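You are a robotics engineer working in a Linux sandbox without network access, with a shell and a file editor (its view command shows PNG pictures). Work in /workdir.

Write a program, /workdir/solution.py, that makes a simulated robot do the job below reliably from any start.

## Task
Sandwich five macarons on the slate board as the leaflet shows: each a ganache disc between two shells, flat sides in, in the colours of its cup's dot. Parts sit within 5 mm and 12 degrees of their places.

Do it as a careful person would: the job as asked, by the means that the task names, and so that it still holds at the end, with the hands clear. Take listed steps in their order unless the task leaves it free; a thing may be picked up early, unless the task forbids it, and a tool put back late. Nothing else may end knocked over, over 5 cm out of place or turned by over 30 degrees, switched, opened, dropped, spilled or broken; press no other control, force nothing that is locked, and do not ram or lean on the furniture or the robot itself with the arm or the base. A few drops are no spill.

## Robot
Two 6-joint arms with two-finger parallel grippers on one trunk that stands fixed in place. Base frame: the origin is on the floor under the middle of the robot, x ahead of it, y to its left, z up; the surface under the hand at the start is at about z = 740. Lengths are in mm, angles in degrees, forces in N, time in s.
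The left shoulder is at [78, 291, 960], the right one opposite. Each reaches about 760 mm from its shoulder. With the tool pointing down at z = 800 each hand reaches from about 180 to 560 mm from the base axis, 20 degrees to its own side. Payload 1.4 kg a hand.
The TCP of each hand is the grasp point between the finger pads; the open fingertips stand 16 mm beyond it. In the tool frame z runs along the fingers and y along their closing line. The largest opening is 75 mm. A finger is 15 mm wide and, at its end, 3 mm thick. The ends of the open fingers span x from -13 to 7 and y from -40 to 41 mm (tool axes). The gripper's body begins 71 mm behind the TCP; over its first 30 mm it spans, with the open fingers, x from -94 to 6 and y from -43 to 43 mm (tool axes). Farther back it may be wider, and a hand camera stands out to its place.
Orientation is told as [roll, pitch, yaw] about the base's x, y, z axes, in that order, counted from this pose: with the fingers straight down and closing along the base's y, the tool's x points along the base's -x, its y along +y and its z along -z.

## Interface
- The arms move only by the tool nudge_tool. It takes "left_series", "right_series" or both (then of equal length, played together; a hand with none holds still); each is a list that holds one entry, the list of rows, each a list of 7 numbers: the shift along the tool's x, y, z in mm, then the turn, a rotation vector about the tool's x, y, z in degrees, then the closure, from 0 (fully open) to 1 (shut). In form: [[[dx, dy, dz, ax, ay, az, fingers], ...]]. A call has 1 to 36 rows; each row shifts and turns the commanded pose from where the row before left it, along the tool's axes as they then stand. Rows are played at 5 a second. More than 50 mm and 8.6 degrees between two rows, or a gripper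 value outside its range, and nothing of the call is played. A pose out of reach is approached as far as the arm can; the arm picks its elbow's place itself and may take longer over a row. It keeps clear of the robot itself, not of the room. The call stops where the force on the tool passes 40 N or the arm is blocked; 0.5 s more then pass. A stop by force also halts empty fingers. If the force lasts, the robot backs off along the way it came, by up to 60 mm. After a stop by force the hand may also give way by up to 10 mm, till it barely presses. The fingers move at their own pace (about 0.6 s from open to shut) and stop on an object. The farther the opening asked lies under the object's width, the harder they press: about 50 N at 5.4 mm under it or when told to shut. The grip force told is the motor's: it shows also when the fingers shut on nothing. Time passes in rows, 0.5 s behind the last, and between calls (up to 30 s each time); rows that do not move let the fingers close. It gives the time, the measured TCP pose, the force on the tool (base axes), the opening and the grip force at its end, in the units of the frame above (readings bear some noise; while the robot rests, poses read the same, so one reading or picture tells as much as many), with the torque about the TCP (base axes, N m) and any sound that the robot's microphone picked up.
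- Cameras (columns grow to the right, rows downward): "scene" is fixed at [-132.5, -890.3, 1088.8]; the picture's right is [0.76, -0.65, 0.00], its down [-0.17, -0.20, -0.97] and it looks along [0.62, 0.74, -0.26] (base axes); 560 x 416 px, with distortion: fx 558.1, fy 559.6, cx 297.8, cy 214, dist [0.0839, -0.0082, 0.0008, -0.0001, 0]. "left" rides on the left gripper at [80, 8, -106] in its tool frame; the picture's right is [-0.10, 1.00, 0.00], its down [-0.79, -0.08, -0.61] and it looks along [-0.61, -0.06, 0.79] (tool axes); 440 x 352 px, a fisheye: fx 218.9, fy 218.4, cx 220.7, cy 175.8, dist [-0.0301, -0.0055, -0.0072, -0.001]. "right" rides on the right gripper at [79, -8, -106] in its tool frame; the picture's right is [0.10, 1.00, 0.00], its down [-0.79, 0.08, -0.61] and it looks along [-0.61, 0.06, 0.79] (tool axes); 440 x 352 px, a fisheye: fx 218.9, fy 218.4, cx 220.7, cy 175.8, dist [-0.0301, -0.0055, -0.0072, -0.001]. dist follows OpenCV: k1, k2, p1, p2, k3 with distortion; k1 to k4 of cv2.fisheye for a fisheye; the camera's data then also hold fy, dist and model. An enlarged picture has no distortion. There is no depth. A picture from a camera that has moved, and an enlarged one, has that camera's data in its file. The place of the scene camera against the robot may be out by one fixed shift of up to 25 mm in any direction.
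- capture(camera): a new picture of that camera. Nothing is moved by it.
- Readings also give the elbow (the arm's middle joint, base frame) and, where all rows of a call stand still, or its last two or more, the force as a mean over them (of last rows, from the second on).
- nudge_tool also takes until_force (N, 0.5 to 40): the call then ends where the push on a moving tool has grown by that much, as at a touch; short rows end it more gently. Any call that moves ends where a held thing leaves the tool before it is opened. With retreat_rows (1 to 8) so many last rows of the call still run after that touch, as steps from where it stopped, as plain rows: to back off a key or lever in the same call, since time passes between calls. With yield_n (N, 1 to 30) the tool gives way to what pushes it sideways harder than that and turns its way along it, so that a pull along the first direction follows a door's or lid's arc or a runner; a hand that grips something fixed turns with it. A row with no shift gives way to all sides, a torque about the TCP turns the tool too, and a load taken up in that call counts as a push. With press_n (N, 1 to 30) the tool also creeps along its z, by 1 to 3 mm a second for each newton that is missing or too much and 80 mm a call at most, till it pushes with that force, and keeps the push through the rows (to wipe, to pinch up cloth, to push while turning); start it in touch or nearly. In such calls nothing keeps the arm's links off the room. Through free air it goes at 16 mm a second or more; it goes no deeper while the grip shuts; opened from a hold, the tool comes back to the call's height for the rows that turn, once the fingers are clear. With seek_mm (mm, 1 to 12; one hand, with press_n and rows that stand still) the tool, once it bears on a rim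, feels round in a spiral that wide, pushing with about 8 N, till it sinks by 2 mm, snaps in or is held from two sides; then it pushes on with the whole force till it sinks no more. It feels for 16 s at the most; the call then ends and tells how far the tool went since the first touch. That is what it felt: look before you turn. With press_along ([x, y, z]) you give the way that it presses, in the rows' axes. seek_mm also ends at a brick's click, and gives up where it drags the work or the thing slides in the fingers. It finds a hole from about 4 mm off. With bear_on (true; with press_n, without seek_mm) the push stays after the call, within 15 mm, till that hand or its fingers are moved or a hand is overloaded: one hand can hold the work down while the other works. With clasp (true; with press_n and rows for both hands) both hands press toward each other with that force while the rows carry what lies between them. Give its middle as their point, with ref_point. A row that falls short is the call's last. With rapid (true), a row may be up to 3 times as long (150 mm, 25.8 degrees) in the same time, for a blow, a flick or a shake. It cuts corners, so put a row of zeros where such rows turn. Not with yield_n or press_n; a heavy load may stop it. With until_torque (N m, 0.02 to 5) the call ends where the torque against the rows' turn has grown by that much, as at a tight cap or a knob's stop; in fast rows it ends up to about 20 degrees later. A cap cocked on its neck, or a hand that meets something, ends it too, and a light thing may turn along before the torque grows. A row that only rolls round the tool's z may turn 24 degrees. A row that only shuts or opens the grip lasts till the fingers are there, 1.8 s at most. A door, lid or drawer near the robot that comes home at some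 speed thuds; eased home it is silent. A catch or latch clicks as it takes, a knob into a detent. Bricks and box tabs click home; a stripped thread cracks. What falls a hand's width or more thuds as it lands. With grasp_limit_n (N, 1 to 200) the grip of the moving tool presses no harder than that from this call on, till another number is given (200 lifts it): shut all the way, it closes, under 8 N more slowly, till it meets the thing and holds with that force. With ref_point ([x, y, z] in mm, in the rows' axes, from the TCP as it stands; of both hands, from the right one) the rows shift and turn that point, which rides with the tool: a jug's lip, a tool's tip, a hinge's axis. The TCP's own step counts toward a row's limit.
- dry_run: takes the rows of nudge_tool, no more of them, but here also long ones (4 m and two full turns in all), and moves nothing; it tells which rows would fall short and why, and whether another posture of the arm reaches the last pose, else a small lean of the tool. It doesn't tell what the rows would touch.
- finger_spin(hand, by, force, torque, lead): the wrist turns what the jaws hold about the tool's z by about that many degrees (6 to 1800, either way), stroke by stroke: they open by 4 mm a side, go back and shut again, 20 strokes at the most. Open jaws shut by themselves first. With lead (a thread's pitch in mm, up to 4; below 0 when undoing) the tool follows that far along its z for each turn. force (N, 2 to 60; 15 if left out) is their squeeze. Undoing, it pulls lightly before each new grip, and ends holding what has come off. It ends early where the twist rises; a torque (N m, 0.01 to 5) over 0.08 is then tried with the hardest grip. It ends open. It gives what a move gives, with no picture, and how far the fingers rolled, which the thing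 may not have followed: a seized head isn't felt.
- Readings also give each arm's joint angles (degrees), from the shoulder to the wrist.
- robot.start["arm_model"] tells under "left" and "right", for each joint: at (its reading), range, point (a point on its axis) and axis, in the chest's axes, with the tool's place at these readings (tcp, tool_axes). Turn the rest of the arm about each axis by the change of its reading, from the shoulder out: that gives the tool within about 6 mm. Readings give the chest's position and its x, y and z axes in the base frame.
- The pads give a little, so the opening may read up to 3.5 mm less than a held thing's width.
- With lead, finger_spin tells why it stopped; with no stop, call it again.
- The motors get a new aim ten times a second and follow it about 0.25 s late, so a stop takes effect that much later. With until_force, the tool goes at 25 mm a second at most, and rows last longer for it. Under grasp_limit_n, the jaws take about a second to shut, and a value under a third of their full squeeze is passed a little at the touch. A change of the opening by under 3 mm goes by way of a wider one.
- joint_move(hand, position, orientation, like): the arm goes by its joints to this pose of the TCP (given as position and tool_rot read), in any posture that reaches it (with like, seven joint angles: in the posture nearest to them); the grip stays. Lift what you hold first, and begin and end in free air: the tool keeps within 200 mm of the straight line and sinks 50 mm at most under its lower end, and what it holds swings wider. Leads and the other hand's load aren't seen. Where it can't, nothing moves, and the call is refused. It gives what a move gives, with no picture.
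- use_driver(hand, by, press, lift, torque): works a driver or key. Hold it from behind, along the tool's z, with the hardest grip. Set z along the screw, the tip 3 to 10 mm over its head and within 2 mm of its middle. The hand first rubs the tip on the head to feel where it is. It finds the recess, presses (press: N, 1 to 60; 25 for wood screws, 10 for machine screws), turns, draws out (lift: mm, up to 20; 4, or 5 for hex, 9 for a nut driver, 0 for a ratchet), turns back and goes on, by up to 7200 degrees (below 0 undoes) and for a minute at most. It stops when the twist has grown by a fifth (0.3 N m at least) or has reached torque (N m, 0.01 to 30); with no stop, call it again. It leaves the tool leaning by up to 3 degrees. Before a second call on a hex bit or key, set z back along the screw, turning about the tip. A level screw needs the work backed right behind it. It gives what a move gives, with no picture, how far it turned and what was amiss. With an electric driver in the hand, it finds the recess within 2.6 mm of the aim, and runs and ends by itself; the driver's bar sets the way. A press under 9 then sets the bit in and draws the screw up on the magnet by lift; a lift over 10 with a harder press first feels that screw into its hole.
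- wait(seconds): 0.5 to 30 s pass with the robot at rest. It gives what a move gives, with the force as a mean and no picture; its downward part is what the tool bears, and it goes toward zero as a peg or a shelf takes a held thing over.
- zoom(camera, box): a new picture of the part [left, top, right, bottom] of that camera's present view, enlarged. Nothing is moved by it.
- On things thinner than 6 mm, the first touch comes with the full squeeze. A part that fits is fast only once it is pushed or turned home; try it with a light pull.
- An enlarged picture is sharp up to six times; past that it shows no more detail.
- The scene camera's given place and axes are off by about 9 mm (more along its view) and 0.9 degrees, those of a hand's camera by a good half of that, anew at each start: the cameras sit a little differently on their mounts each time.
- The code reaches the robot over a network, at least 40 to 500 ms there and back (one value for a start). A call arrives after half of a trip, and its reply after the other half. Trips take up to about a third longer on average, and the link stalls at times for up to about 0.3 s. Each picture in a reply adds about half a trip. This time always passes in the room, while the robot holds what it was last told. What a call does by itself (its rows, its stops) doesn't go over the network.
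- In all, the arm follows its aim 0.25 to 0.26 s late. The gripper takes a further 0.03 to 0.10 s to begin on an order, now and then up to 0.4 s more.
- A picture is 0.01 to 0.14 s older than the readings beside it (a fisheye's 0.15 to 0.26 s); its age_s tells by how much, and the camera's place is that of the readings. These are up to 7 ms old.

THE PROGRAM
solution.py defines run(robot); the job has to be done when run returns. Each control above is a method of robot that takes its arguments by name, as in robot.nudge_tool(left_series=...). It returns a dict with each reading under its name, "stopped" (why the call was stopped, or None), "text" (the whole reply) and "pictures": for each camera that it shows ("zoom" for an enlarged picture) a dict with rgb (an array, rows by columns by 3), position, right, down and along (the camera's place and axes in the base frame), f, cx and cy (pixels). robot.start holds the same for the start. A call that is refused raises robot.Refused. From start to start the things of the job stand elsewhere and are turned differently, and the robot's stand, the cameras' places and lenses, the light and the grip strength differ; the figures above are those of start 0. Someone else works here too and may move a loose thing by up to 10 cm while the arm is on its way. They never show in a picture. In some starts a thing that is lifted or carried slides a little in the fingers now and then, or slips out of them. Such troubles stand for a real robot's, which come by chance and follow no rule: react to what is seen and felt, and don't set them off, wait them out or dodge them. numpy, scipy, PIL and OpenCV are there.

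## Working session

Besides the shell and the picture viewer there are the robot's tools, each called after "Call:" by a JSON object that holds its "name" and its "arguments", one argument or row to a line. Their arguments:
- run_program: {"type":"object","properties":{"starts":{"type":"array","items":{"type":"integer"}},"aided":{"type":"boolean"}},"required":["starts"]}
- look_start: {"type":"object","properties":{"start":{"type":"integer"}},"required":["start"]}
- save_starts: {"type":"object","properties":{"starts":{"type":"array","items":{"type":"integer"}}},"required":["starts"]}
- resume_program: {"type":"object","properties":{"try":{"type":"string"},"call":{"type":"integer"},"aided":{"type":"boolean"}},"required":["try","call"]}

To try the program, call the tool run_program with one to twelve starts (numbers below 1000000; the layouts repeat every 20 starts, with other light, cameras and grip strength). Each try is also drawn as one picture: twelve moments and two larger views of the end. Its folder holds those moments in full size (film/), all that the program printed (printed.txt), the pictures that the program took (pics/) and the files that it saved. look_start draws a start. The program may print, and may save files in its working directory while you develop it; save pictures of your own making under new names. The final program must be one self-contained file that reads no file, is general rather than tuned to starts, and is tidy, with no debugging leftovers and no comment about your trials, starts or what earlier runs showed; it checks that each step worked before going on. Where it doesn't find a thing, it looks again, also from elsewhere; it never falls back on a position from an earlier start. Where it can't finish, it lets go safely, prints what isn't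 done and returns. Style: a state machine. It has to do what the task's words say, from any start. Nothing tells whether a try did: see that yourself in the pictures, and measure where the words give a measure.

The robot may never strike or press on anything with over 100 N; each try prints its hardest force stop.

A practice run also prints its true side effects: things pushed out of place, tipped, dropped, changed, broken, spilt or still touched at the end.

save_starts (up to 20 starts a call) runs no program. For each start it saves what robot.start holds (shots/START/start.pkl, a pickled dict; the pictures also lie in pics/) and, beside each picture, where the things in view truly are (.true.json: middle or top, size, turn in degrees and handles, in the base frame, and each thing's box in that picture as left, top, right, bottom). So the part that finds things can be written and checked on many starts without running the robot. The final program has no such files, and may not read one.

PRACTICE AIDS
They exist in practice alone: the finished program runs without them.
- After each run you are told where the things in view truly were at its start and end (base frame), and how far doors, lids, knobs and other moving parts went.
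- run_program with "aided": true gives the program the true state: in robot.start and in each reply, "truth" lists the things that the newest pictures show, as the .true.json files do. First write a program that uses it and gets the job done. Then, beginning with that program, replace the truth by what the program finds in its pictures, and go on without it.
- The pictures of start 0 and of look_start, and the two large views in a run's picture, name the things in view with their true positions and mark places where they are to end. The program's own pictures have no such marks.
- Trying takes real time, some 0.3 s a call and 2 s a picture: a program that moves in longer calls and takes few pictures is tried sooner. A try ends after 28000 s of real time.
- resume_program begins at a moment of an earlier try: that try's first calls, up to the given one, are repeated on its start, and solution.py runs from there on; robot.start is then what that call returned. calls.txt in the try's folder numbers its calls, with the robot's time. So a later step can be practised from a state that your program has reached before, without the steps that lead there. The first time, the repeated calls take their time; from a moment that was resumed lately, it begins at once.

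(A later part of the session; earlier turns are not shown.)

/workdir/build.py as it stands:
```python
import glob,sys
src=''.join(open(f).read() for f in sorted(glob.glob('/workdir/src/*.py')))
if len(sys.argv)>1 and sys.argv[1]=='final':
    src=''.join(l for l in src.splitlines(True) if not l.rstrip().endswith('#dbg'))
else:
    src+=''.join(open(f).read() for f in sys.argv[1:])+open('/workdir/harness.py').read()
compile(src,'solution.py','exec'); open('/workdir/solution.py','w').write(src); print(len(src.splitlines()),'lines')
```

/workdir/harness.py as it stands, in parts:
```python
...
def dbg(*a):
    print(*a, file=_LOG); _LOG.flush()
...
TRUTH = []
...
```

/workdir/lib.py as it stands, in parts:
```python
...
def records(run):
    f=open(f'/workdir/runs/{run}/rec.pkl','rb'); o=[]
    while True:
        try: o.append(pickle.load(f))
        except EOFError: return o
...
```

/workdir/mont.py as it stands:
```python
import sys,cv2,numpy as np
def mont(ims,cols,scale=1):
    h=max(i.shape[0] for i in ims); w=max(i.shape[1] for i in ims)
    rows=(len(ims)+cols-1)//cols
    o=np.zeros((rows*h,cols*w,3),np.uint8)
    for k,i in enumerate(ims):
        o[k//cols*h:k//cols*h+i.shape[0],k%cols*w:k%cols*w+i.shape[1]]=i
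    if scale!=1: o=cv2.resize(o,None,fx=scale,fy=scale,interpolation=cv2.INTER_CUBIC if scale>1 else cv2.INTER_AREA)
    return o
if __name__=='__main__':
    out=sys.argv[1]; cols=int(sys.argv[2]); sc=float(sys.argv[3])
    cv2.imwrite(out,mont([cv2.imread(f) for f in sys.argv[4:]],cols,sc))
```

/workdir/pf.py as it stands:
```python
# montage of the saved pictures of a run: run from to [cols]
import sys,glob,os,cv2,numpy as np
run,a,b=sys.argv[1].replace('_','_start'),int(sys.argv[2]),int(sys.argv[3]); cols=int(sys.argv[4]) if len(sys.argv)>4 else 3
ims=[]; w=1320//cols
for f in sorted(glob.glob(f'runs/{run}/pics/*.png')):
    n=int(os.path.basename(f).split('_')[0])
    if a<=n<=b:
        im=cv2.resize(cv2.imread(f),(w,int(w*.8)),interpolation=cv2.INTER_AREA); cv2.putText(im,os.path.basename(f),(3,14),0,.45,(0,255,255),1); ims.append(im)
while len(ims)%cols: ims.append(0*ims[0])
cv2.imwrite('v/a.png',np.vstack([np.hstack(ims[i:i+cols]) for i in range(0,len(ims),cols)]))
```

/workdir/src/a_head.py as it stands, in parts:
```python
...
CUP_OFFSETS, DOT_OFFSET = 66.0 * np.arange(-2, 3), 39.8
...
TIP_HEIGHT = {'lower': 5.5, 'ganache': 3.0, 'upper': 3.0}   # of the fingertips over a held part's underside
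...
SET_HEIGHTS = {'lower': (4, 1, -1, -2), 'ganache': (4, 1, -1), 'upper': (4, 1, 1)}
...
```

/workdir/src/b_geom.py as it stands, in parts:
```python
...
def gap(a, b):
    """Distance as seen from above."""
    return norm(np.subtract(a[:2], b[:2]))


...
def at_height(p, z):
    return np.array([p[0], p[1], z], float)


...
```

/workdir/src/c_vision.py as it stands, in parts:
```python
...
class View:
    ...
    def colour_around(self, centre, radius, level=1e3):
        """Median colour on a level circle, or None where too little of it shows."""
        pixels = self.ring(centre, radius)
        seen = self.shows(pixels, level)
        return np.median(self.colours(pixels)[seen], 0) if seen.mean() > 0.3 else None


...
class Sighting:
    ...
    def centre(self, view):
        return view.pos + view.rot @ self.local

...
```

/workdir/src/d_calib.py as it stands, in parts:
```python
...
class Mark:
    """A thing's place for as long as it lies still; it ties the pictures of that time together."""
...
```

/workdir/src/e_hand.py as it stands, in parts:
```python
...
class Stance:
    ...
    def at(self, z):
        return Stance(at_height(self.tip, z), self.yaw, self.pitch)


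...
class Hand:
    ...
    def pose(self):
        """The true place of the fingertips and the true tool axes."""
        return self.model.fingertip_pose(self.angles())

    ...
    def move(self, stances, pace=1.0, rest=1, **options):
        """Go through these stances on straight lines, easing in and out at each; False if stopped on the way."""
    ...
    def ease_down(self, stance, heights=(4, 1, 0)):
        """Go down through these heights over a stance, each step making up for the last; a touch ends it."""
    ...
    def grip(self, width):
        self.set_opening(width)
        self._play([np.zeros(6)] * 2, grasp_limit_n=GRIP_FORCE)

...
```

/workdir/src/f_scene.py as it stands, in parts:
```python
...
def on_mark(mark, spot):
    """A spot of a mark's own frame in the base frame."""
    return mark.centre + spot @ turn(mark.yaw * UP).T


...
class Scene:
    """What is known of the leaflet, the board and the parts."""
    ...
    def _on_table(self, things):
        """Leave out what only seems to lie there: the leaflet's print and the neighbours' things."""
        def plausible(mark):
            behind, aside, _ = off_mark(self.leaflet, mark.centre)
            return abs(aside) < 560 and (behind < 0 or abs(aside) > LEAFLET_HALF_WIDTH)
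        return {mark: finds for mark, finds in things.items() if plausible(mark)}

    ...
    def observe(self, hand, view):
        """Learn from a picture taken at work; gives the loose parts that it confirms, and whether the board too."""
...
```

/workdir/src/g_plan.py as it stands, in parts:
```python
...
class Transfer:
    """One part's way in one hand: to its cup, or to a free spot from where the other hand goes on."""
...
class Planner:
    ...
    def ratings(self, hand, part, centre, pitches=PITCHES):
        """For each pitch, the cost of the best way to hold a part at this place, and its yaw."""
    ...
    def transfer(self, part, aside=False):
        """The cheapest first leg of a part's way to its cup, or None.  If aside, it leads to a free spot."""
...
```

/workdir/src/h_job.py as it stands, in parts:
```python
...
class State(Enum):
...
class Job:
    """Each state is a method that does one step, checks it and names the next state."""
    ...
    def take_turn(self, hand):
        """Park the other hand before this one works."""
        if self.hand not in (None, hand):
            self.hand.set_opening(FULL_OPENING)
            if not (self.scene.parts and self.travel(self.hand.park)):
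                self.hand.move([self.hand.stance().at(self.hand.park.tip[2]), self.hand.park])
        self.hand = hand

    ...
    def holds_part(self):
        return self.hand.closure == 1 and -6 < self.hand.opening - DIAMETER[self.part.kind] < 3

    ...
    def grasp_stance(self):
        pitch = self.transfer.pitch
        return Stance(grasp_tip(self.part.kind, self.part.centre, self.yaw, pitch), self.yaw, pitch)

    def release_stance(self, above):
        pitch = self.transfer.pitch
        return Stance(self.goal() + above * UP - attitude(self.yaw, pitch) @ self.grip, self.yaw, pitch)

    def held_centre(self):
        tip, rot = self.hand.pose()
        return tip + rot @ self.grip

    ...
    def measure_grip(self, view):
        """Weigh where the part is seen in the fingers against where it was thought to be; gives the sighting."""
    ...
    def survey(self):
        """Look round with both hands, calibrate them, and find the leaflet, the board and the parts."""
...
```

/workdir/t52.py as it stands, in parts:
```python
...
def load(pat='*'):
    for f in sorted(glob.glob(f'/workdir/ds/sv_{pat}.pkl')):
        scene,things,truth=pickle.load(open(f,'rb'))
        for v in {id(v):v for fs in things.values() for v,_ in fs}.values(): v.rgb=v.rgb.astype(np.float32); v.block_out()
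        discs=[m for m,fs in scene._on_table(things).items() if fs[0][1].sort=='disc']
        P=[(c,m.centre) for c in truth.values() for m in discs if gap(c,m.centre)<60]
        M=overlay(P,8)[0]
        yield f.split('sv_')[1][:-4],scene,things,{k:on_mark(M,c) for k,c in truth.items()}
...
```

Call:
{"name": "run_program", "arguments": {
  "starts": [201,203,209],
  "aided": true
}}

```text
start 201: the program ran to its end; ended at 656 s after 417 calls; force stops 0; side effects: none; picture: runs/025_start201/film.png
truly, at the start (base frame, mm): slate board middle [413.0, -183.0, 749.0], turned -91.0 degrees; green shell middle [479.0, 107.0, 749.0], turned 86.0 degrees; chocolate ganache disc middle [409.0, -584.0, 748.0], turned 179.0 degrees; green shell middle [484.0, 174.0, 749.0], turned -94.0 degrees; yellow shell middle [279.0, 121.0, 749.0], turned 86.0 degrees; mango ganache disc middle [362.0, -506.0, 748.0], turned -97.0 degrees; yellow shell middle [283.0, 189.0, 749.0], turned -94.0 degrees; purple shell middle [412.0, 111.0, 749.0], turned 86.0 degrees; vanilla ganache disc middle [353.0, -571.0, 748.0], turned -97.0 degrees; purple shell middle [417.0, 179.0, 749.0], turned -94.0 degrees; brown shell middle [546.0, 102.0, 749.0], turned 86.0 degrees; caramel ganache disc middle [494.0, -523.0, 748.0], turned -97.0 degrees; brown shell middle [551.0, 170.0, 749.0], turned -94.0 degrees; blue shell middle [345.0, 116.0, 749.0], turned 86.0 degrees; raspberry ganache disc middle [428.0, -514.0, 748.0], turned -97.0 degrees; blue shell middle [350.0, 184.0, 749.0], turned -94.0 degrees
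truly, at the end (base frame, mm): slate board middle [413.0, -183.0, 749.0], turned -91.0 degrees; green shell middle [427.0, -51.0, 759.0], turned 67.0 degrees; chocolate ganache disc middle [429.0, -49.0, 768.0], turned -108.0 degrees; green shell middle [428.0, -51.0, 778.0], turned -121.0 degrees; yellow shell middle [427.0, -117.0, 759.0], turned 50.0 degrees; mango ganache disc middle [428.0, -116.0, 768.0], turned -37.0 degrees; yellow shell middle [428.0, -116.0, 778.0], turned -134.0 degrees; purple shell middle [426.0, -183.0, 759.0], turned 54.0 degrees; vanilla ganache disc middle [427.0, -182.0, 768.0], turned -38.0 degrees; purple shell middle [426.0, -183.0, 778.0], turned -113.0 degrees; brown shell middle [425.0, -249.0, 759.0], turned 13.0 degrees; caramel ganache disc middle [427.0, -250.0, 768.0], turned -63.0 degrees; brown shell middle [426.0, -250.0, 778.0], turned -158.0 degrees; blue shell middle [425.0, -315.0, 759.0], turned 28.0 degrees; raspberry ganache disc middle [426.0, -315.0, 768.0], turned -70.0 degrees; blue shell middle [425.0, -316.0, 778.0], turned -156.0 degrees

start 203: the program ran to its end; ended at 856 s after 529 calls; force stops 0; side effects: none; picture: runs/025_start203/film.png
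truly, at the start (base frame, mm): slate board middle [432.0, -184.0, 749.0], turned 83.0 degrees; green shell middle [617.0, 113.0, 749.0], turned 99.0 degrees; chocolate ganache disc middle [448.0, -533.0, 748.0], turned -101.0 degrees; green shell middle [606.0, 181.0, 749.0], turned -81.0 degrees; yellow shell middle [418.0, 83.0, 749.0], turned 99.0 degrees; mango ganache disc middle [394.0, -456.0, 748.0], turned -101.0 degrees; yellow shell middle [408.0, 150.0, 749.0], turned -81.0 degrees; purple shell middle [551.0, 103.0, 749.0], turned 99.0 degrees; vanilla ganache disc middle [382.0, -521.0, 748.0], turned -101.0 degrees; purple shell middle [540.0, 170.0, 749.0], turned -81.0 degrees; brown shell middle [683.0, 123.0, 749.0], turned 99.0 degrees; caramel ganache disc middle [526.0, -480.0, 748.0], turned -101.0 degrees; brown shell middle [673.0, 191.0, 749.0], turned -81.0 degrees; blue shell middle [484.0, 93.0, 749.0], turned 99.0 degrees; raspberry ganache disc middle [467.0, -479.0, 748.0], turned 78.0 degrees; blue shell middle [459.0, 170.0, 749.0], turned 96.0 degrees
truly, at the end (base frame, mm): slate board middle [432.0, -184.0, 749.0], turned 83.0 degrees; green shell middle [404.0, -314.0, 759.0], turned 41.0 degrees; chocolate ganache disc middle [404.0, -313.0, 768.0], turned -72.0 degrees; green shell middle [404.0, -315.0, 778.0], turned -155.0 degrees; yellow shell middle [412.0, -248.0, 759.0], turned 60.0 degrees; mango ganache disc middle [411.0, -247.0, 768.0], turned -69.0 degrees; yellow shell middle [410.0, -248.0, 778.0], turned -125.0 degrees; purple shell middle [419.0, -183.0, 759.0], turned 62.0 degrees; vanilla ganache disc middle [419.0, -182.0, 768.0], turned -50.0 degrees; purple shell middle [419.0, -182.0, 778.0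], turned -125.0 degrees; brown shell middle [426.0, -117.0, 759.0], turned 65.0 degrees; caramel ganache disc middle [425.0, -118.0, 768.0], turned -53.0 degrees; brown shell middle [427.0, -117.0, 778.0], turned -123.0 degrees; blue shell middle [434.0, -52.0, 759.0], turned 82.0 degrees; raspberry ganache disc middle [434.0, -52.0, 768.0], turned 134.0 degrees; blue shell middle [433.0, -51.0, 778.0], turned 87.0 degrees

start 209: the program ran to its end; ended at 982 s after 560 calls; force stops 0; side effects: none; picture: runs/025_start209/film.png
truly, at the start (base frame, mm): slate board middle [433.0, -241.0, 749.0], turned -106.0 degrees; green shell middle [583.0, 113.0, 749.0], turned 86.0 degrees; chocolate ganache disc middle [544.0, -563.0, 748.0], turned -88.0 degrees; green shell middle [588.0, 181.0, 749.0], turned -94.0 degrees; yellow shell middle [383.0, 128.0, 749.0], turned 86.0 degrees; mango ganache disc middle [474.0, -499.0, 748.0], turned -88.0 degrees; yellow shell middle [388.0, 196.0, 749.0], turned -94.0 degrees; purple shell middle [516.0, 118.0, 749.0], turned 86.0 degrees; vanilla ganache disc middle [477.0, -565.0, 748.0], turned -88.0 degrees; purple shell middle [521.0, 186.0, 749.0], turned -94.0 degrees; brown shell middle [650.0, 108.0, 749.0], turned 86.0 degrees; caramel ganache disc middle [608.0, -495.0, 748.0], turned -88.0 degrees; brown shell middle [655.0, 176.0, 749.0], turned -94.0 degrees; blue shell middle [449.0, 123.0, 749.0], turned 86.0 degrees; raspberry ganache disc middle [541.0, -497.0, 748.0], turned -88.0 degrees; blue shell middle [454.0, 191.0, 749.0], turned -94.0 degrees
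truly, at the end (base frame, mm): slate board middle [433.0, -241.0, 749.0], turned -106.0 degrees; green shell middle [482.0, -117.0, 759.0], turned 34.0 degrees; chocolate ganache disc middle [483.0, -118.0, 768.0], turned -7.0 degrees; green shell middle [481.0, -118.0, 778.0], turned -140.0 degrees; yellow shell middle [464.0, -180.0, 759.0], turned 50.0 degrees; mango ganache disc middle [464.0, -181.0, 768.0], turned -46.0 degrees; yellow shell middle [463.0, -180.0, 778.0], turned -140.0 degrees; purple shell middle [446.0, -244.0, 759.0], turned 34.0 degrees; vanilla ganache disc middle [447.0, -243.0, 768.0], turned -48.0 degrees; purple shell middle [445.0, -244.0, 778.0], turned -153.0 degrees; brown shell middle [428.0, -308.0, 759.0], turned 36.0 degrees; caramel ganache disc middle [426.0, -308.0, 768.0], turned -70.0 degrees; brown shell middle [429.0, -308.0, 778.0], turned -138.0 degrees; blue shell middle [411.0, -372.0, 759.0], turned 27.0 degrees; raspberry ganache disc middle [410.0, -372.0, 768.0], turned -77.0 degrees; blue shell middle [409.0, -371.0, 778.0], turned -172.0 degrees
```

```bash
cd /workdir && cat lib.py; cat runs/024_start203/pics/004_right.json; echo; cat runs/024_start203/pics/005_zoom.json; echo; python3 pf.py 024_203 1 30 4
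```

```text
import pickle,glob,sys,json,time
exec(''.join(open(f).read() for f in sorted(glob.glob('/workdir/src/*.py'))))
from mont import mont
np.set_printoptions(suppress=True,linewidth=200,precision=2)
def raw_view(pic,side,R=None,p=None,opening=75.):
    v=View(pic,None,opening); Rc=Rotation.from_matrix(np.array([pic['right'],pic['down'],pic['along']]).T).as_matrix()
    v.rot=Rc if R is None else R; v.pos=np.array(pic['position']) if p is None else p
    s=1 if side=='left' else -1
    Rm=Rotation.from_matrix(np.array([[-0.098*s,0.995,0],[-0.787,-0.078*s,-0.612],[-0.609,-0.06*s,0.791]]).T).as_matrix()
    Rt=v.rot@Rm.T; pt=v.pos-Rt@CAMERA_MOUNT[side]; v.Rm=Rm
    v.gripper=[pt+((c+[0,opening/2,0])*[1,sg,1])@Rt.T for c in FINGER_ENDS for sg in(1,-1)]+[pt+GRIPPER_BODY@Rt.T]
    v.block_out(); return v
def dbg(*a):
    if VERBOSE: print(*a)
VERBOSE=False
TRUTH=[]
def records(run):
    f=open(f'/workdir/runs/{run}/rec.pkl','rb'); o=[]
    while True:
        try: o.append(pickle.load(f))
        except EOFError: return o
class Stub:
    class Refused(Exception): pass
    def __init__(s,start): s.start=start
def start_of(n): return pickle.load(open(f'/workdir/shots/{n}/start.pkl','rb'))
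def true_offset(p): return ''
class Replay:
    class Refused(Exception): pass
    def __init__(s,R): s.R=R; s.start=R[0][2]; s.n=0
    def __getattr__(s,name):
        def call(**kw):
            s.n+=1; assert s.R[s.n][0]==name,(s.n,name,s.R[s.n][0]); return s.R[s.n][2]
        return call
{"position": [204.1, -372.5, 965.1], "right": [0.2014, 0.9758, -0.0855], "down": [-0.0438, 0.0962, 0.9944], "along": [0.9786, -0.1965, 0.0622], "f": 218.9, "cx": 220.7, "cy": 175.8, "fy": 218.4, "dist": [-0.0301, -0.0055, -0.0072, -0.001], "model": "fisheye", "age_s": 0.202}
{"position": [204.1, -372.5, 965.1], "right": [0.2014, 0.9758, -0.0855], "down": [-0.0438, 0.0962, 0.9944], "along": [0.9786, -0.1965, 0.0622], "f": 355.0, "cx": 221.6, "cy": 259.9, "age_s": 0.197}
```

View /workdir/v/a.png

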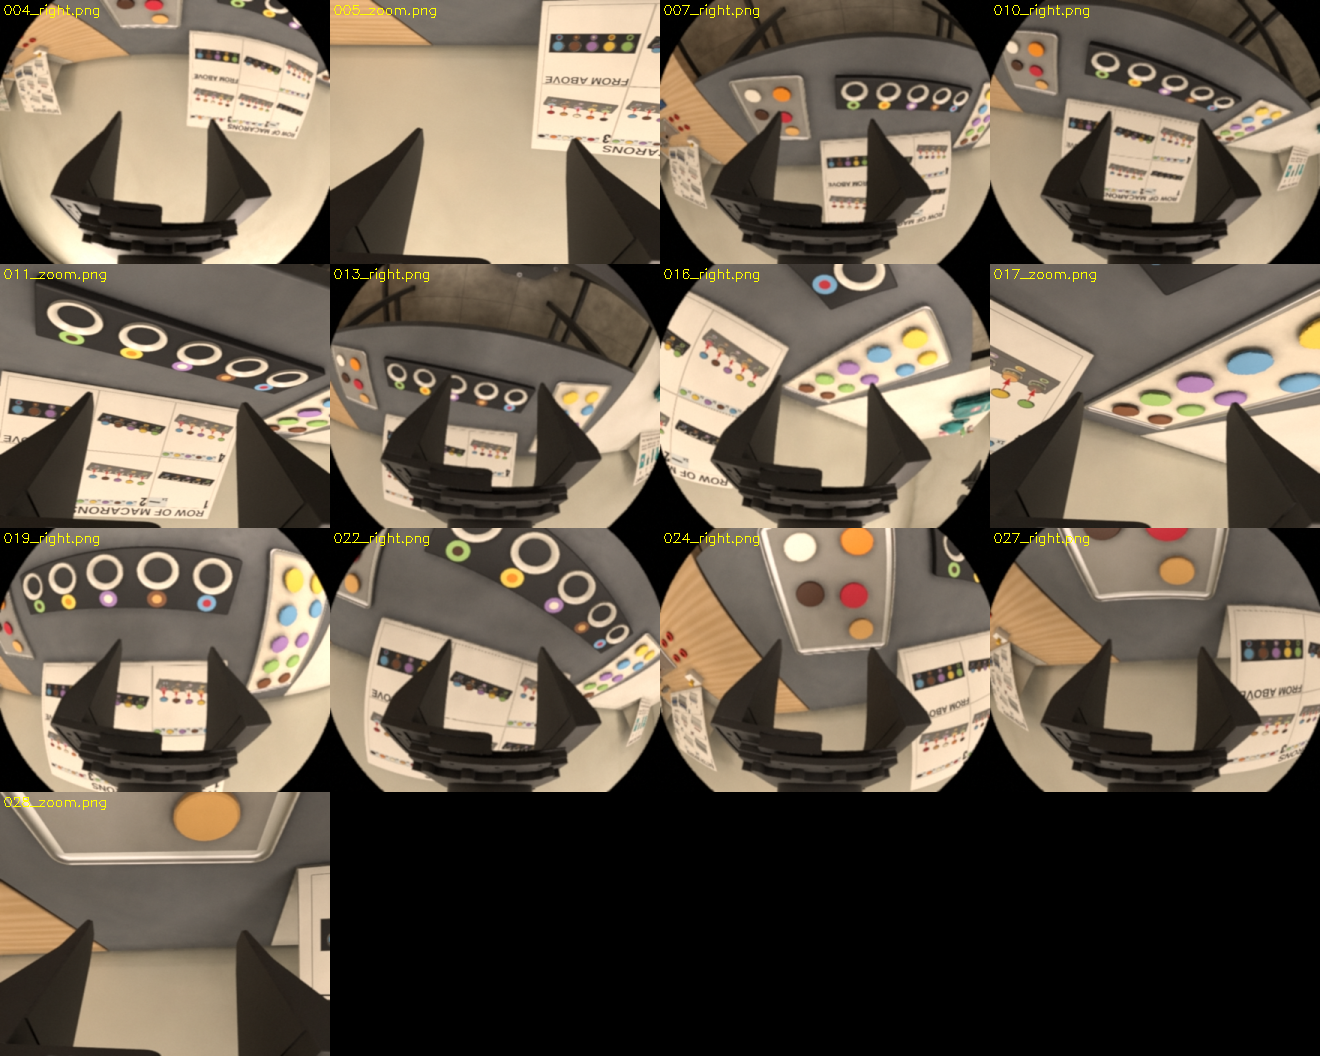

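```bash
cd /workdir && cat >> lib.py <<'EOF'
import os
def load_pic(f):
    d=json.load(open(f[:-4]+'.json')); d={k:(np.array(v) if isinstance(v,list) else v) for k,v in d.items()}
    d['rgb']=cv2.imread(f)[...,::-1].copy(); return d
class PicReplay:
    """replays only the pictures of a run; moves report nothing new"""
    class Refused(Exception): pass
    def __init__(s,run,start):
        s.start=start; s.files=[f for f in sorted(glob.glob(f'/workdir/runs/{run}/pics/*.png')) if not os.path.basename(f).startswith('000')]; s.n=0
    def nudge_tool(s,**kw): return {**{k:v for k,v in s.start.items() if k!='pictures'},'stopped':None}
    def _next(s,key):
        f=s.files[s.n]; s.n+=1; assert f.endswith(key+'.png'),(f,key); return {'pictures':{key:load_pic(f)}}
    def capture(s,camera): return s._next(camera)
    def zoom(s,camera,box): return s._next('zoom')
EOF
cat > t71.py <<'EOF'
from lib import *
rob=PicReplay('024_start203',records('025_start203')[0][2]); job=Job(rob)
rb=Scene.read_board
def spy(s,things,views):
    for m,f in s._on_table(things).items():
        print(m.centre[:2],[b.sort for v,b in f],f[0][1].colour, '%.1f'%f[0][1].width)
    r=rb(s,things,views); print(r,s.board); return r
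Scene.read_board=spy
print(job.survey()); print(job.scene.board)
v=job.right.model.survey[7]
for o in CUP_OFFSETS:
    c=on_mark(Mark(np.array([432,-184,0.]),83),np.array([o,13.5,758])); print([v.colour_around(c,r) for r in (4,19.5,30)])
EOF
python3 t71.py; sed -n '/def colour_around/,/^def name_each/p' src/c_vision.py
```

```text
[ 536.4  -479.04] ['disc', 'disc', 'disc', 'disc', 'disc', 'disc'] [226.7  172.59 113.47] 42.2
[ 393.37 -520.1 ] ['disc', 'disc'] [238.07 212.55 180.51] 38.4
[ 458.45 -531.35] ['disc', 'disc', 'disc', 'disc'] [92.13 65.7  50.68] 41.9
[696.15 123.4 ] ['disc', 'disc'] [136.62  98.54  74.23] 41.0
[ 427.67 -246.66] ['disc'] [62.63 54.7  45.78] 33.3
[421.6  152.47] ['disc', 'disc', 'disc', 'disc', 'disc'] [227.3  185.3   91.12] 39.3
[ 478.14 -477.32] ['disc', 'disc', 'disc'] [175.88  58.14  61.42] 38.2
[ 403.8  -451.99] ['disc'] [212.75 130.23  51.98] 41.8
[432.63  85.94] ['disc', 'disc', 'disc', 'disc', 'disc'] [235.86 196.05  98.88] 42.0
[500.54  97.52] ['disc', 'disc', 'disc', 'disc', 'disc', 'disc', 'disc', 'disc', 'disc', 'disc'] [134.95 167.98 186.72] 34.3
[571.17 110.39] ['disc', 'disc'] [210.2  154.41 203.73] 36.6
[487.57 -53.89] ['dot', 'dot', 'dot', 'dot', 'dot', 'dot', 'dot'] [161.53 188.66 208.1 ] 25.9
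[ 455.69 -316.58] ['dot'] [197.91 221.01 124.88] 27.6
[ 479.49 -119.26] ['dot', 'dot', 'dot', 'dot', 'dot', 'dot', 'dot'] [157.86 105.18  73.73] 26.2
[ 463.29 -250.69] ['dot', 'dot', 'dot'] [248.63 224.02 108.14] 29.3
[474.18 174.81] ['disc', 'disc', 'disc', 'disc', 'disc', 'disc', 'disc', 'disc'] [129.23 164.28 185.9 ] 34.8
[689.66 195.21] ['disc', 'disc', 'disc', 'disc', 'disc', 'disc', 'disc', 'disc', 'disc'] [139.66  93.18  63.55] 39.4
[701.64 127.68] ['disc', 'disc', 'disc', 'disc', 'disc', 'disc', 'disc', 'disc', 'disc', 'disc', 'disc'] [146.65  93.    62.74] 40.7
[634.75 117.52] ['disc', 'disc', 'disc', 'disc', 'disc', 'disc', 'disc', 'disc', 'disc', 'disc', 'disc', 'disc'] [189.42 214.3  117.88] 38.8
[567.67 107.34] ['disc', 'disc', 'disc', 'disc', 'disc', 'disc', 'disc', 'disc', 'disc', 'disc'] [196.46 142.45 189.4 ] 37.0
[622.3  185.16] ['disc', 'disc', 'disc', 'disc', 'disc', 'disc', 'disc', 'disc', 'disc', 'disc', 'disc'] [183.37 206.18 114.72] 35.7
[ 471.54 -186.4 ] ['dot', 'dot', 'dot'] [198.48 148.63 188.48] 24.3
[ 537.73 -480.77] ['disc'] [232.97 176.5  113.49] 37.7
[ 455.97 -316.69] ['dot', 'dot'] [173.08 190.18 116.84] 28.1
[555.81 175.01] ['disc', 'disc', 'disc', 'disc', 'disc', 'disc'] [210.61 154.21 204.49] 33.5
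[478.61 -91.97] ['dot'] [115.47  85.24  63.29] 29.0
[634.71 115.38] ['disc'] [158.3  175.62  94.52] 38.8
True Mark(centre=array([ 511.08, -190.19,    0.  ]), yaw=-96.89361030505349, anchor=None)
State.CHOOSE
Mark(centre=array([ 510.77, -192.73,    0.  ]), yaw=np.float64(-96.80887225465594), anchor=None)
[None, None, None]
[None, None, None]
[None, None, None]
[None, None, None]
[None, None, None]
    def colour_around(self, centre, radius, level=1e3):
        """Median colour on a level circle, or None where too little of it shows."""
        pixels = self.ring(centre, radius)
        seen = self.shows(pixels, level)
        return np.median(self.colours(pixels)[seen], 0) if seen.mean() > 0.3 else None


def chroma(rgb):
    return (rgb + 4) / np.sum(rgb + 4, axis=-1, keepdims=True)


def unlikeness(rgb, name):
    """How far a colour lies from a named one, whatever the exposure; under 1 is a fair match."""
    gains = np.geomspace(0.5, 1.9, 30)
    shades = np.minimum(np.outer(gains, COLOURS[name]), 255)
    return float(np.min(np.linalg.norm(chroma(shades) - chroma(rgb), axis=1) / 0.05
                        + np.abs(np.log(shades.sum(1) / (rgb.sum() + 1))) / 0.3 + np.log(gains) ** 2 / 0.6))


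def name_each(colours, names):
```

```bash
cd /workdir && python3 pf.py 024_201 462 500 4 && cp v/a.png v/b.png && python3 pf.py 024_209 488 516 4
```

```text
(no output)
```

View /workdir/v/a.png

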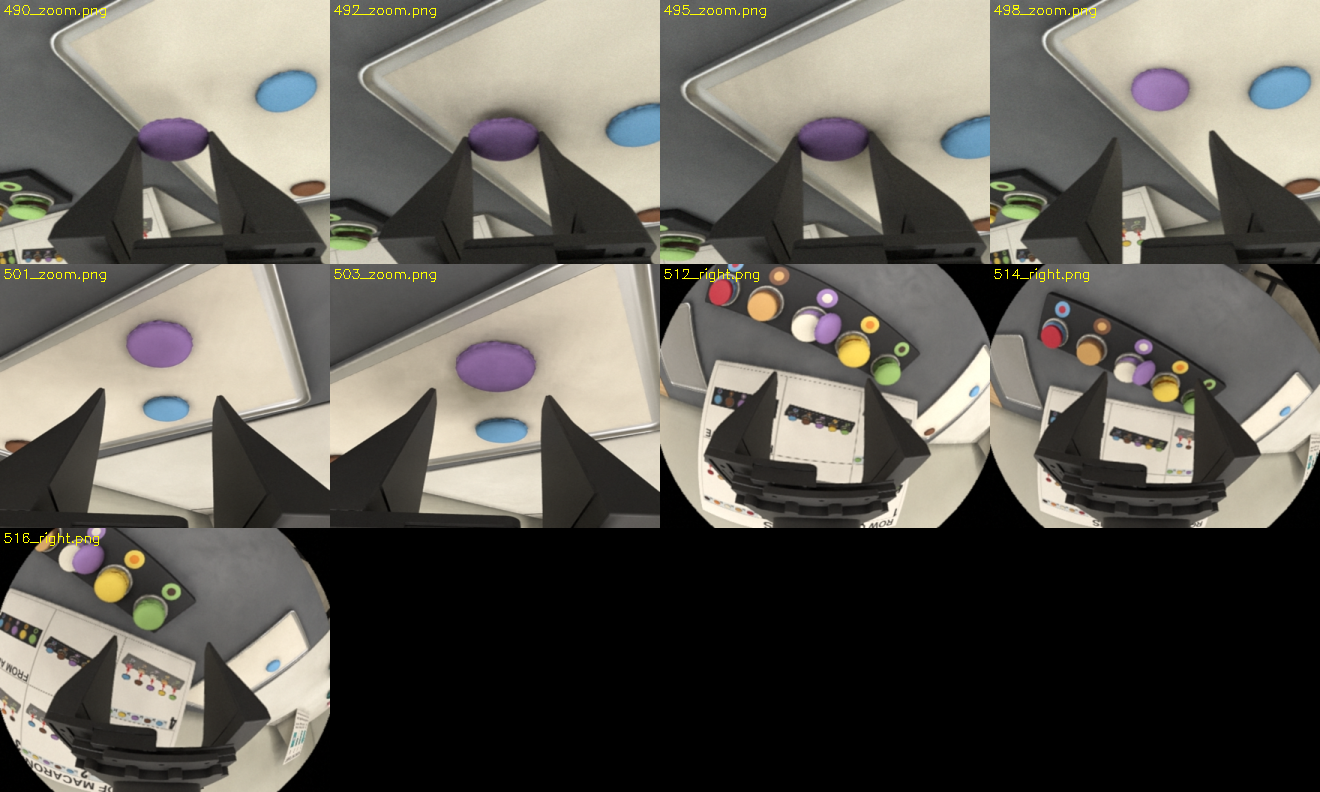

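View /workdir/v/b.png

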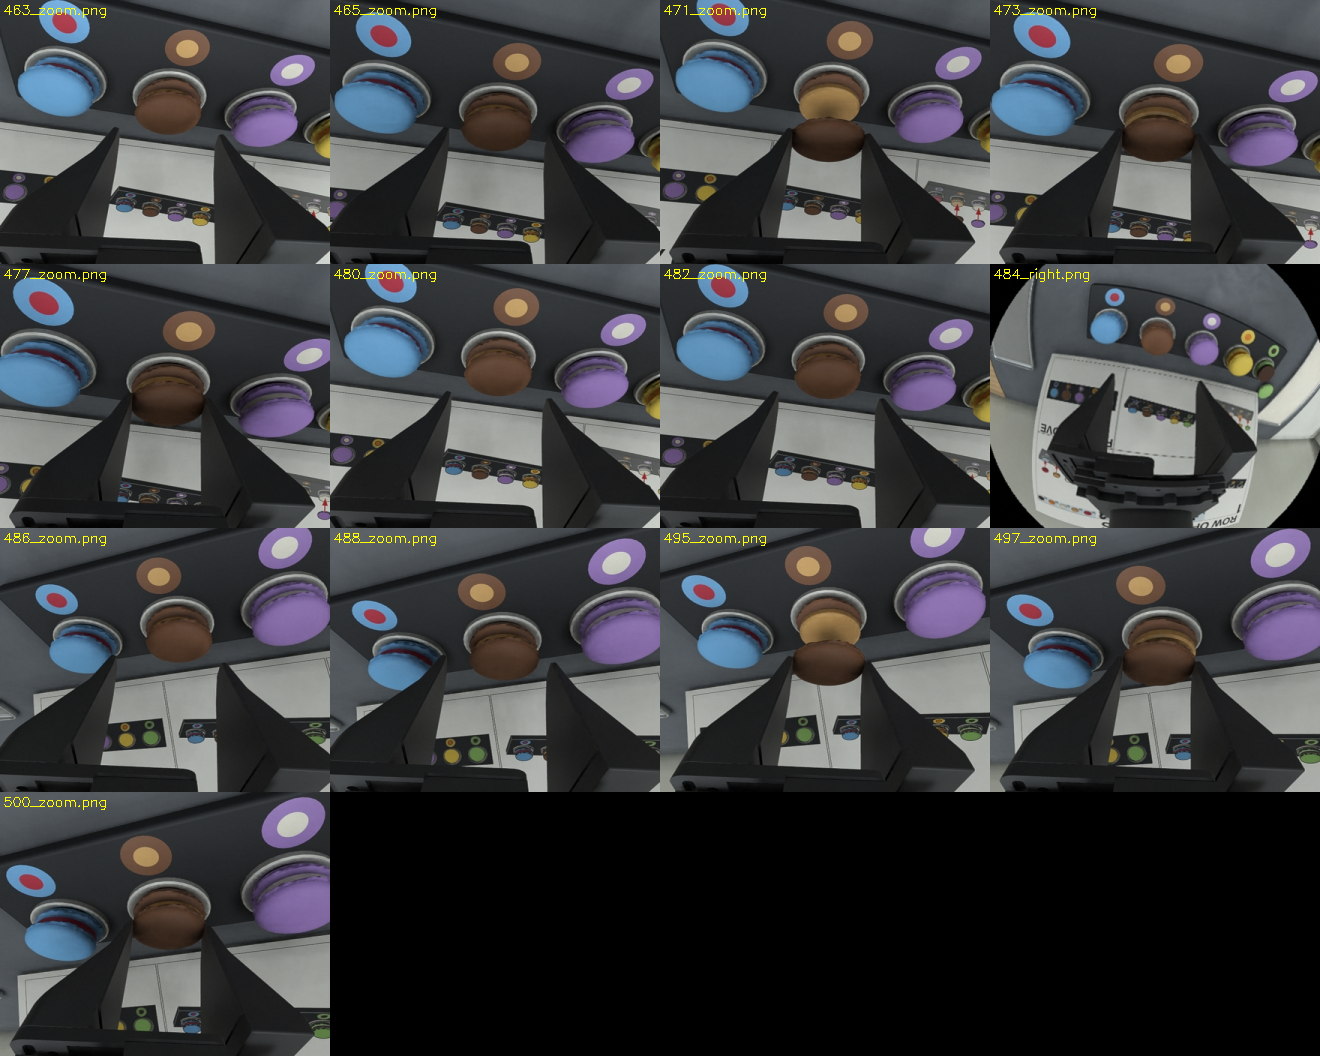

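```bash
cd /workdir && python3 pf.py 024_201 312 345 4
```

```text
(no output)
```

View /workdir/v/a.png

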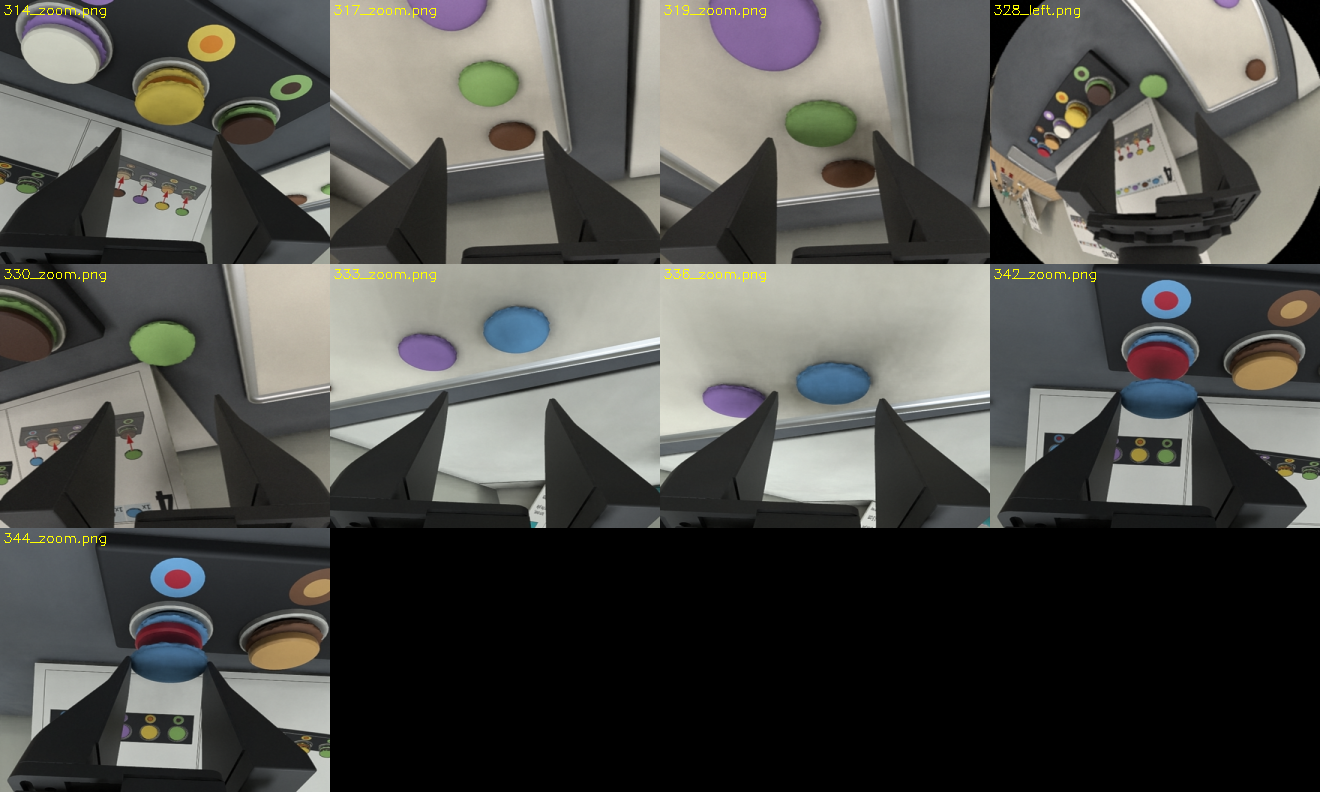

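```bash
cd /workdir && cat > t72.py <<'EOF'
# every grasp: kind, width, force, residual width, outcome
import re,sys,glob,numpy as np,pickle
np.set_printoptions(precision=2,suppress=True,linewidth=200)
num=lambda s:np.array([float(x) for x in re.findall(r'-?\d+\.?\d*',s)])
G=[]
for f in sorted(glob.glob('runs/0*/log.txt')):
    run=f.split('/')[1]
    if run<'014': continue
    L=open(f).read().splitlines()
    for i,l in enumerate(L):
        if not l.startswith('== GRASP'): continue
        kind=l.split()[3]; col=l.split()[2]; g=None; ws=[]; out='?'; to=None; n=0
        for x in L[i+1:]:
            if x.startswith('== ') and x.split()[1] not in('CARRY',):
                out=x.split()[1]; break
            if 'FAULT drop' in x: out='fault'; break
            m=re.match(r'   to \[(.*?)\] (-?\d+) (-?\d+) miss \[(.*?)\]',x)
            if m and g is None: to=(num(m[1]),float(m[2]),float(m[3]),num(m[4]))
            m=re.match(r' move (\w) (\d+) (.*?) t (\S+) F \[(.*?)\] w (\S+) (\S+) (.*)',x)
            if m:
                if g is None and 'grasp_limit' in m[3]: g=(float(m[6]),float(m[7]),num(m[5])[2],m[1],float(m[4]))
                elif g is not None: ws.append((float(m[6]),'left the tool' in m[8],float(m[4])))
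        if g and to: G.append(dict(run=run,kind=kind,col=col,w=g[0],f=g[1],fz=g[2],side=g[3],t=g[4],ws=ws,out=out,to=to))
pickle.dump(G,open('grasps.pkl','wb'))
for k in('lower','ganache','upper'):
    A=[g for g in G if g['kind']==k and g['w']>34]; w=np.array([g['w'] for g in A]); f=np.array([g['f'] for g in A])
    p=np.polyfit(f,w,1); r=w-np.polyval(p,f); print(k,len(A),p,np.percentile(r,[1,5,25,50,75,95,99]))
    for g,x in zip(A,r):
        if g['out'] not in('AIM','fault') : print('  ',g['run'],g['col'],g['side'],g['t'],'w',g['w'],g['f'],'res %.2f'%x,'Fz',g['fz'],'pitch',g['to'][2],'miss',g['to'][3],g['out'],g['ws'][:3])
print([ (g['run'],g['kind'],g['w']) for g in G if g['w']<=34])
EOF
python3 t72.py
```

```text
lower 429 [-0.05 40.04] [-0.84 -0.69 -0.37  0.08  0.34  0.53  0.65]
   016_start11 yellow l 119.0 w 36.7 5.9 res -3.03 Fz 5.5 pitch 15.0 miss [-0.  -0.4 -0.3] SEEK_PART [(13.7, False, 121.2)]
   020_start22 yellow r 104.3 w 39.8 13.2 res 0.46 Fz 0.9 pitch 15.0 miss [-0.1 -0.2 -1.4] TURN_BACK [(39.8, False, 106.4)]
   020_start25 purple r 512.3 w 47.4 10.6 res 7.92 Fz 2.2 pitch 15.0 miss [0.6 0.4 0.1] SEEK_PART [(54.8, False, 514.0)]
ganache 337 [-0.02 37.01] [-0.4  -0.3  -0.16 -0.03  0.18  0.31  0.55]
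   018_start49 raspberry r 453.2 w 35.6 6.0 res -1.31 Fz 3.5 pitch 15.0 miss [-1.4  0.4 -0.7] SEEK_PART [(24.1, True, 454.5)]
   018_start49 raspberry r 468.8 w 34.6 3.1 res -2.36 Fz 5.4 pitch 15.0 miss [ 0.2 -0.1 -0.1] SEEK_PART [(20.8, True, 469.8)]
upper 473 [-0.04 39.81] [-0.94 -0.72 -0.34  0.01  0.36  0.58  0.69]
   018_start51 yellow l 142.4 w 48.3 11.9 res 9.02 Fz 0.8 pitch 15.0 miss [ 0.3 -0.1  1.1] SEEK_PART [(53.4, False, 144.1)]
   018_start51 yellow l 164.6 w 36.7 1.8 res -3.03 Fz 0.5 pitch 15.0 miss [-0.8  1.9 -1.8] SEEK_PART [(0.0, False, 168.6)]
   018_start54 green l 882.5 w 38.3 13.0 res -0.93 Fz -0.3 pitch 25.0 miss [-1.8  1.  -2.1] SEEK_PART [(21.9, True, 885.3)]
   018_start56 yellow r 424.0 w 38.7 14.8 res -0.46 Fz 1.5 pitch 15.0 miss [-0.3  0.1 -1.1] SEEK_PART [(27.4, True, 425.5)]
   023_start125 green l 561.9 w 39.2 5.6 res -0.36 Fz -0.3 pitch 15.0 miss [ 0.1 -0.1 -0.8] SEEK_PART [(39.2, False, 564.0), (27.1, True, 566.0)]
   023_start132 brown l 537.2 w 39.0 12.9 res -0.24 Fz -0.2 pitch 15.0 miss [ 1.4 -0.4  1.5] SEEK_PART [(39.0, False, 539.2), (28.6, True, 541.0)]
   023_start135 brown l 697.1 w 38.8 9.5 res -0.59 Fz 4.0 pitch 35.0 miss [-1.8  1.3 -3.6] SEEK_PART [(38.8, False, 701.4), (28.0, True, 703.4)]
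   025_start201 purple l 515.3 w 38.9 11.9 res -0.38 Fz 0.7 pitch 15.0 miss [-1.4  0.7 -0.8] SEEK_PART [(27.7, True, 517.3), (53.6, False, 518.6)]
   025_start203 green l 714.1 w 38.5 12.5 res -0.76 Fz 1.5 pitch 20.0 miss [-0.5 -0.3 -1.6] SEEK_PART [(38.5, False, 715.8), (34.3, True, 718.1)]
   025_start209 brown r 925.8 w 38.8 12.4 res -0.46 Fz 0.4 pitch 20.0 miss [ 0.1 -0.2 -1.1] SEEK_PART [(27.7, True, 927.8), (53.7, False, 929.2)]
[('018_start49', 'ganache', 0.0), ('018_start49', 'upper', 32.3), ('018_start49', 'upper', 0.0), ('023_start134', 'upper', 32.8)]
```

```bash
cd /workdir && cat > t73.py <<'EOF'
import pickle,numpy as np,sys
np.set_printoptions(precision=2,suppress=True,linewidth=200)
G=[g for g in pickle.load(open('grasps.pkl','rb')) if 34<g['w']<43 and g['run']>=(sys.argv[1] if len(sys.argv)>1 else '0')]
base={'lower':40.04,'ganache':37.2,'upper':40.04}
for g in G: g['r']=g['w']-base[g['kind']]+0.05*g['f']
U=[]
for g in G:
    if g['kind']!='upper': continue
    ref=[h['r'] for h in G if h['run']==g['run'] and h['side']==g['side'] and h['kind']=='lower']
    if len(ref)>=1: U.append((g['r']-np.median(ref),g['out'] not in('AIM','fault'),g['fz'],g['to'][3][2],g['to'][0][2],g['r'],g['run'],g['side']))
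a=np.array([u[:6] for u in U],float)
print(len(a),'upper rel',np.percentile(a[:,0],[1,5,10,25,50,75,95]),'abs',np.percentile(a[:,5],[1,5,10,25,50,75,95]))
print('slips',[(round(u[0],2),u[6]) for u in U if u[1]])
for lo,hi in((-9,1),(1,2.5),(2.5,4),(4,20)):
    m=(a[:,2]>=lo)&(a[:,2]<hi); print('Fz',lo,hi,m.sum(),a[m,0].mean(),a[m,0].std(),a[m,5].mean(),a[m,1].sum())
for lo,hi in((-9,-2),(-2,-1),(-1,0),(0,1),(1,9)):
    m=(a[:,3]>=lo)&(a[:,3]<hi); print('miss',lo,hi,m.sum(),a[m,0].mean(),a[m,0].std(),a[m,2].mean(),a[m,1].sum())
print(np.histogram([g['r'] for g in G if g['kind']=='lower'],np.arange(-1.2,1,.1))[0])
print(np.histogram([g['r'] for g in G if g['kind']=='upper'],np.arange(-1.2,1,.1))[0])
EOF
python3 t73.py; grep -A22 -m1 "GRASP purple upper" runs/025_start201/log.txt | cut -c1-170
```

```text
472 upper rel [-1.25 -0.99 -0.82 -0.56 -0.09  0.28  0.74] abs [-1.1  -0.88 -0.78 -0.5  -0.14  0.18  0.4 ]
slips [(np.float64(-2.97), '018_start51'), (np.float64(-0.59), '018_start54'), (np.float64(-0.67), '018_start56'), (np.float64(-0.6), '023_start125'), (np.float64(-0.73), '023_start132'), (np.float64(-1.0), '023_start135'), (np.float64(-0.56), '025_start201'), (np.float64(-1.28), '025_start203'), (np.float64(-0.66), '025_start209')]
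Fz -9 1 197 -0.14828680203045694 0.5637700126252353 -0.2093908629441618 6.0
Fz 1 2.5 140 -0.13346428571428554 0.5161055735120519 -0.18024999999999927 2.0
Fz 2.5 4 74 -0.019087837837837948 0.5391311789308091 -0.11574324324324245 0.0
Fz 4 20 61 -0.17401639344262265 0.6530135499762368 -0.2040163934426219 1.0
miss -9 -2 17 -0.5135294117647053 0.32356363455360226 1.3823529411764708 2.0
miss -2 -1 93 -0.14803763440860193 0.6357597319394283 1.703225806451613 4.0
miss -1 0 251 -0.08771912350597606 0.5383400984012263 1.7370517928286853 2.0
miss 0 1 82 -0.11692073170731723 0.5589476308943365 1.726829268292683 0.0
miss 1 9 29 -0.20077586206896553 0.5136977607673222 1.7241379310344827 1.0
[ 1  0  1  8 15 25 30 25 16 32 25 20 39 27 43 63 37 14  5  0  0]
[ 3  8  7 23 18 30 28 31 27 45 26 34 35 41 49 42 18  4  1  0  0]
== GRASP purple upper shell
 move l 3 {'until_force': 12} t 509.9 F [-0.1, 1.1, 0.5] w 54.4 0.1  
   to [416.6 180.6 751.2] -18 15 miss [-0.5 -0.3 -0.5]
 move l 2 {'until_force': 12} t 511.1 F [-0.4, 0.6, 1.1] w 54.4 0.1  
   to [416.6 180.6 748.2] -18 15 miss [0.4 0.9 0.3]
 move l 3 {'until_force': 12} t 512.5 F [0.4, -0.4, -0.1] w 54.4 0.1  
   to [416.6 180.6 747.2] -18 15 miss [-1.4  0.7 -0.8]
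 move l 2 {'grasp_limit_n': 10} t 515.3 F [-1.6, 0.3, 0.7] w 38.9 11.9  
 move l 5 {} t 517.3 F [-0.8, 0.5, 0.6] w 27.7 0.1 stopped in row 5 (left hand): the held thing left the tool; the commanded pose is now the measured one 
   to [416.  180.2 805. ] -18 15 miss [ 1.  -0.2 -0.4]
 move l 2 {'grasp_limit_n': 10} t 518.6 F [0.4, -0.9, 0.0] w 53.6 0.1  
== SEEK_PART purple upper shell
 move l 3 {} t 520.0 F [-1.7, 1.1, 1.0] w 74.9 0.0  
   to [420.2 179.4 855. ] -19 10 miss [ 1.2 -1.  -0.7]
 pic 330 capture left
  obs ['brou -1.0'] 6 drift [ 0.7 -0.3  0.6] z [-3.4 -1.1 -2.2  3.5  5.4 -1. ]
  board 5 of 5 [-0.2  0.2 -0. ] [0.2 0.2 0. ]
  find purple upper shell [435.2 175.7 749. ] 1.31 -0.18
== CHOOSE purple upper shell
  plan purple upper shell left 15.0 [348.5 115.6 749. ] 2.9444444444444446
== APPROACH purple upper shell
 move l 7 {} t 524.9 F [0.3, -0.3, 0.5] w 55.8 0.1  
   to [432.7 178.6 805. ] -48 15 miss [-0.  -0.9 -0.9]
```

```bash
cd /workdir && cat > x_slip.py <<'EOF'


# ---- experiment: how deep must an upper shell be held (development only)
_DEPTHS = [-1.0, 1.0, 3.0, 4.5]
def _choose(self):
    self.n = getattr(self, 'n', -1) + 1
    self.tries.clear(); self.planner.failed.clear()
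    if self.n >= 48: return State.WIND_UP
    pitch = [15.0, 15.0, 30.0][self.n // 4 % 3]
    parts = [p for p in self.scene.parts if p.kind == 'upper' and p.mark and np.isfinite(self.planner.ratings(self.left, p, p.centre, [pitch])[0][0]) and self.planner.ratings(self.left, p, p.centre, [pitch])[0][0] < 4]
    part = parts[self.n % len(parts) if len(parts) != 4 else self.n // 3 % 4]
    TIP_HEIGHT['upper'] = _DEPTHS[self.n % 4]
    self.take_turn(self.left)
    self.transfer = Transfer(part, self.left, pitch, part.centre.copy(), 0)
    dbg('  plan', part, 'depth', TIP_HEIGHT['upper'], pitch)
    return State.APPROACH
def _grasp(self):
    hand, part, stance = self.hand, self.part, self.grasp_stance()
    air = hand.support
    hand.ease_down(stance)
    miss = hand.pose()[0] - stance.tip; f0 = hand.support - air
    hand.grip(0)
    tip, rot = hand.pose(); w = [hand.opening]
    up = stance.at(stance.tip[2] + 18)
    ok = hand.move([up], pace=0.5); w.append(hand.opening)
    if ok:
        ok = hand.move([replace(up, tip=up.tip + d) for d in ([0, 30, 0], [20, -30, 0], [-20, 0, 25], [0, 0, 0]) * 2], pace=1.0); w.append(hand.opening)
    ok = ok and self.holds_part()
    self.grip = (part.centre - tip) @ rot * [1, 0, 1]; g0 = self.grip.copy()
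    if ok:
        part.mark = None
        view = self.observe()[0]; self.measure_grip(view); self.measure_grip(view)
    T = min((t for t in TRUTH if t['name'].startswith(part.name)), key=lambda t: gap(t['centre'], part.centre), default=None)
    dbg('  TRIAL', TIP_HEIGHT['upper'], self.transfer.pitch, 'ok' if ok else 'SLIP', w, 'miss', miss, 'F %.1f' % f0, 'grip', g0, self.grip, 'tilt', T and T['tilt'])
    if not ok:
        self.grip = None; hand.grip(54)
        return State.SEEK_PART
    hand.ease_down(self.release_stance(0), SET_HEIGHTS['upper'])
    part.centre = at_height(self.held_centre(), 749)
    return State.RELEASE
Job.choose, Job.grasp = _choose, _grasp
EOF
python3 build.py x_slip.py
```

```text
1971 lines
```

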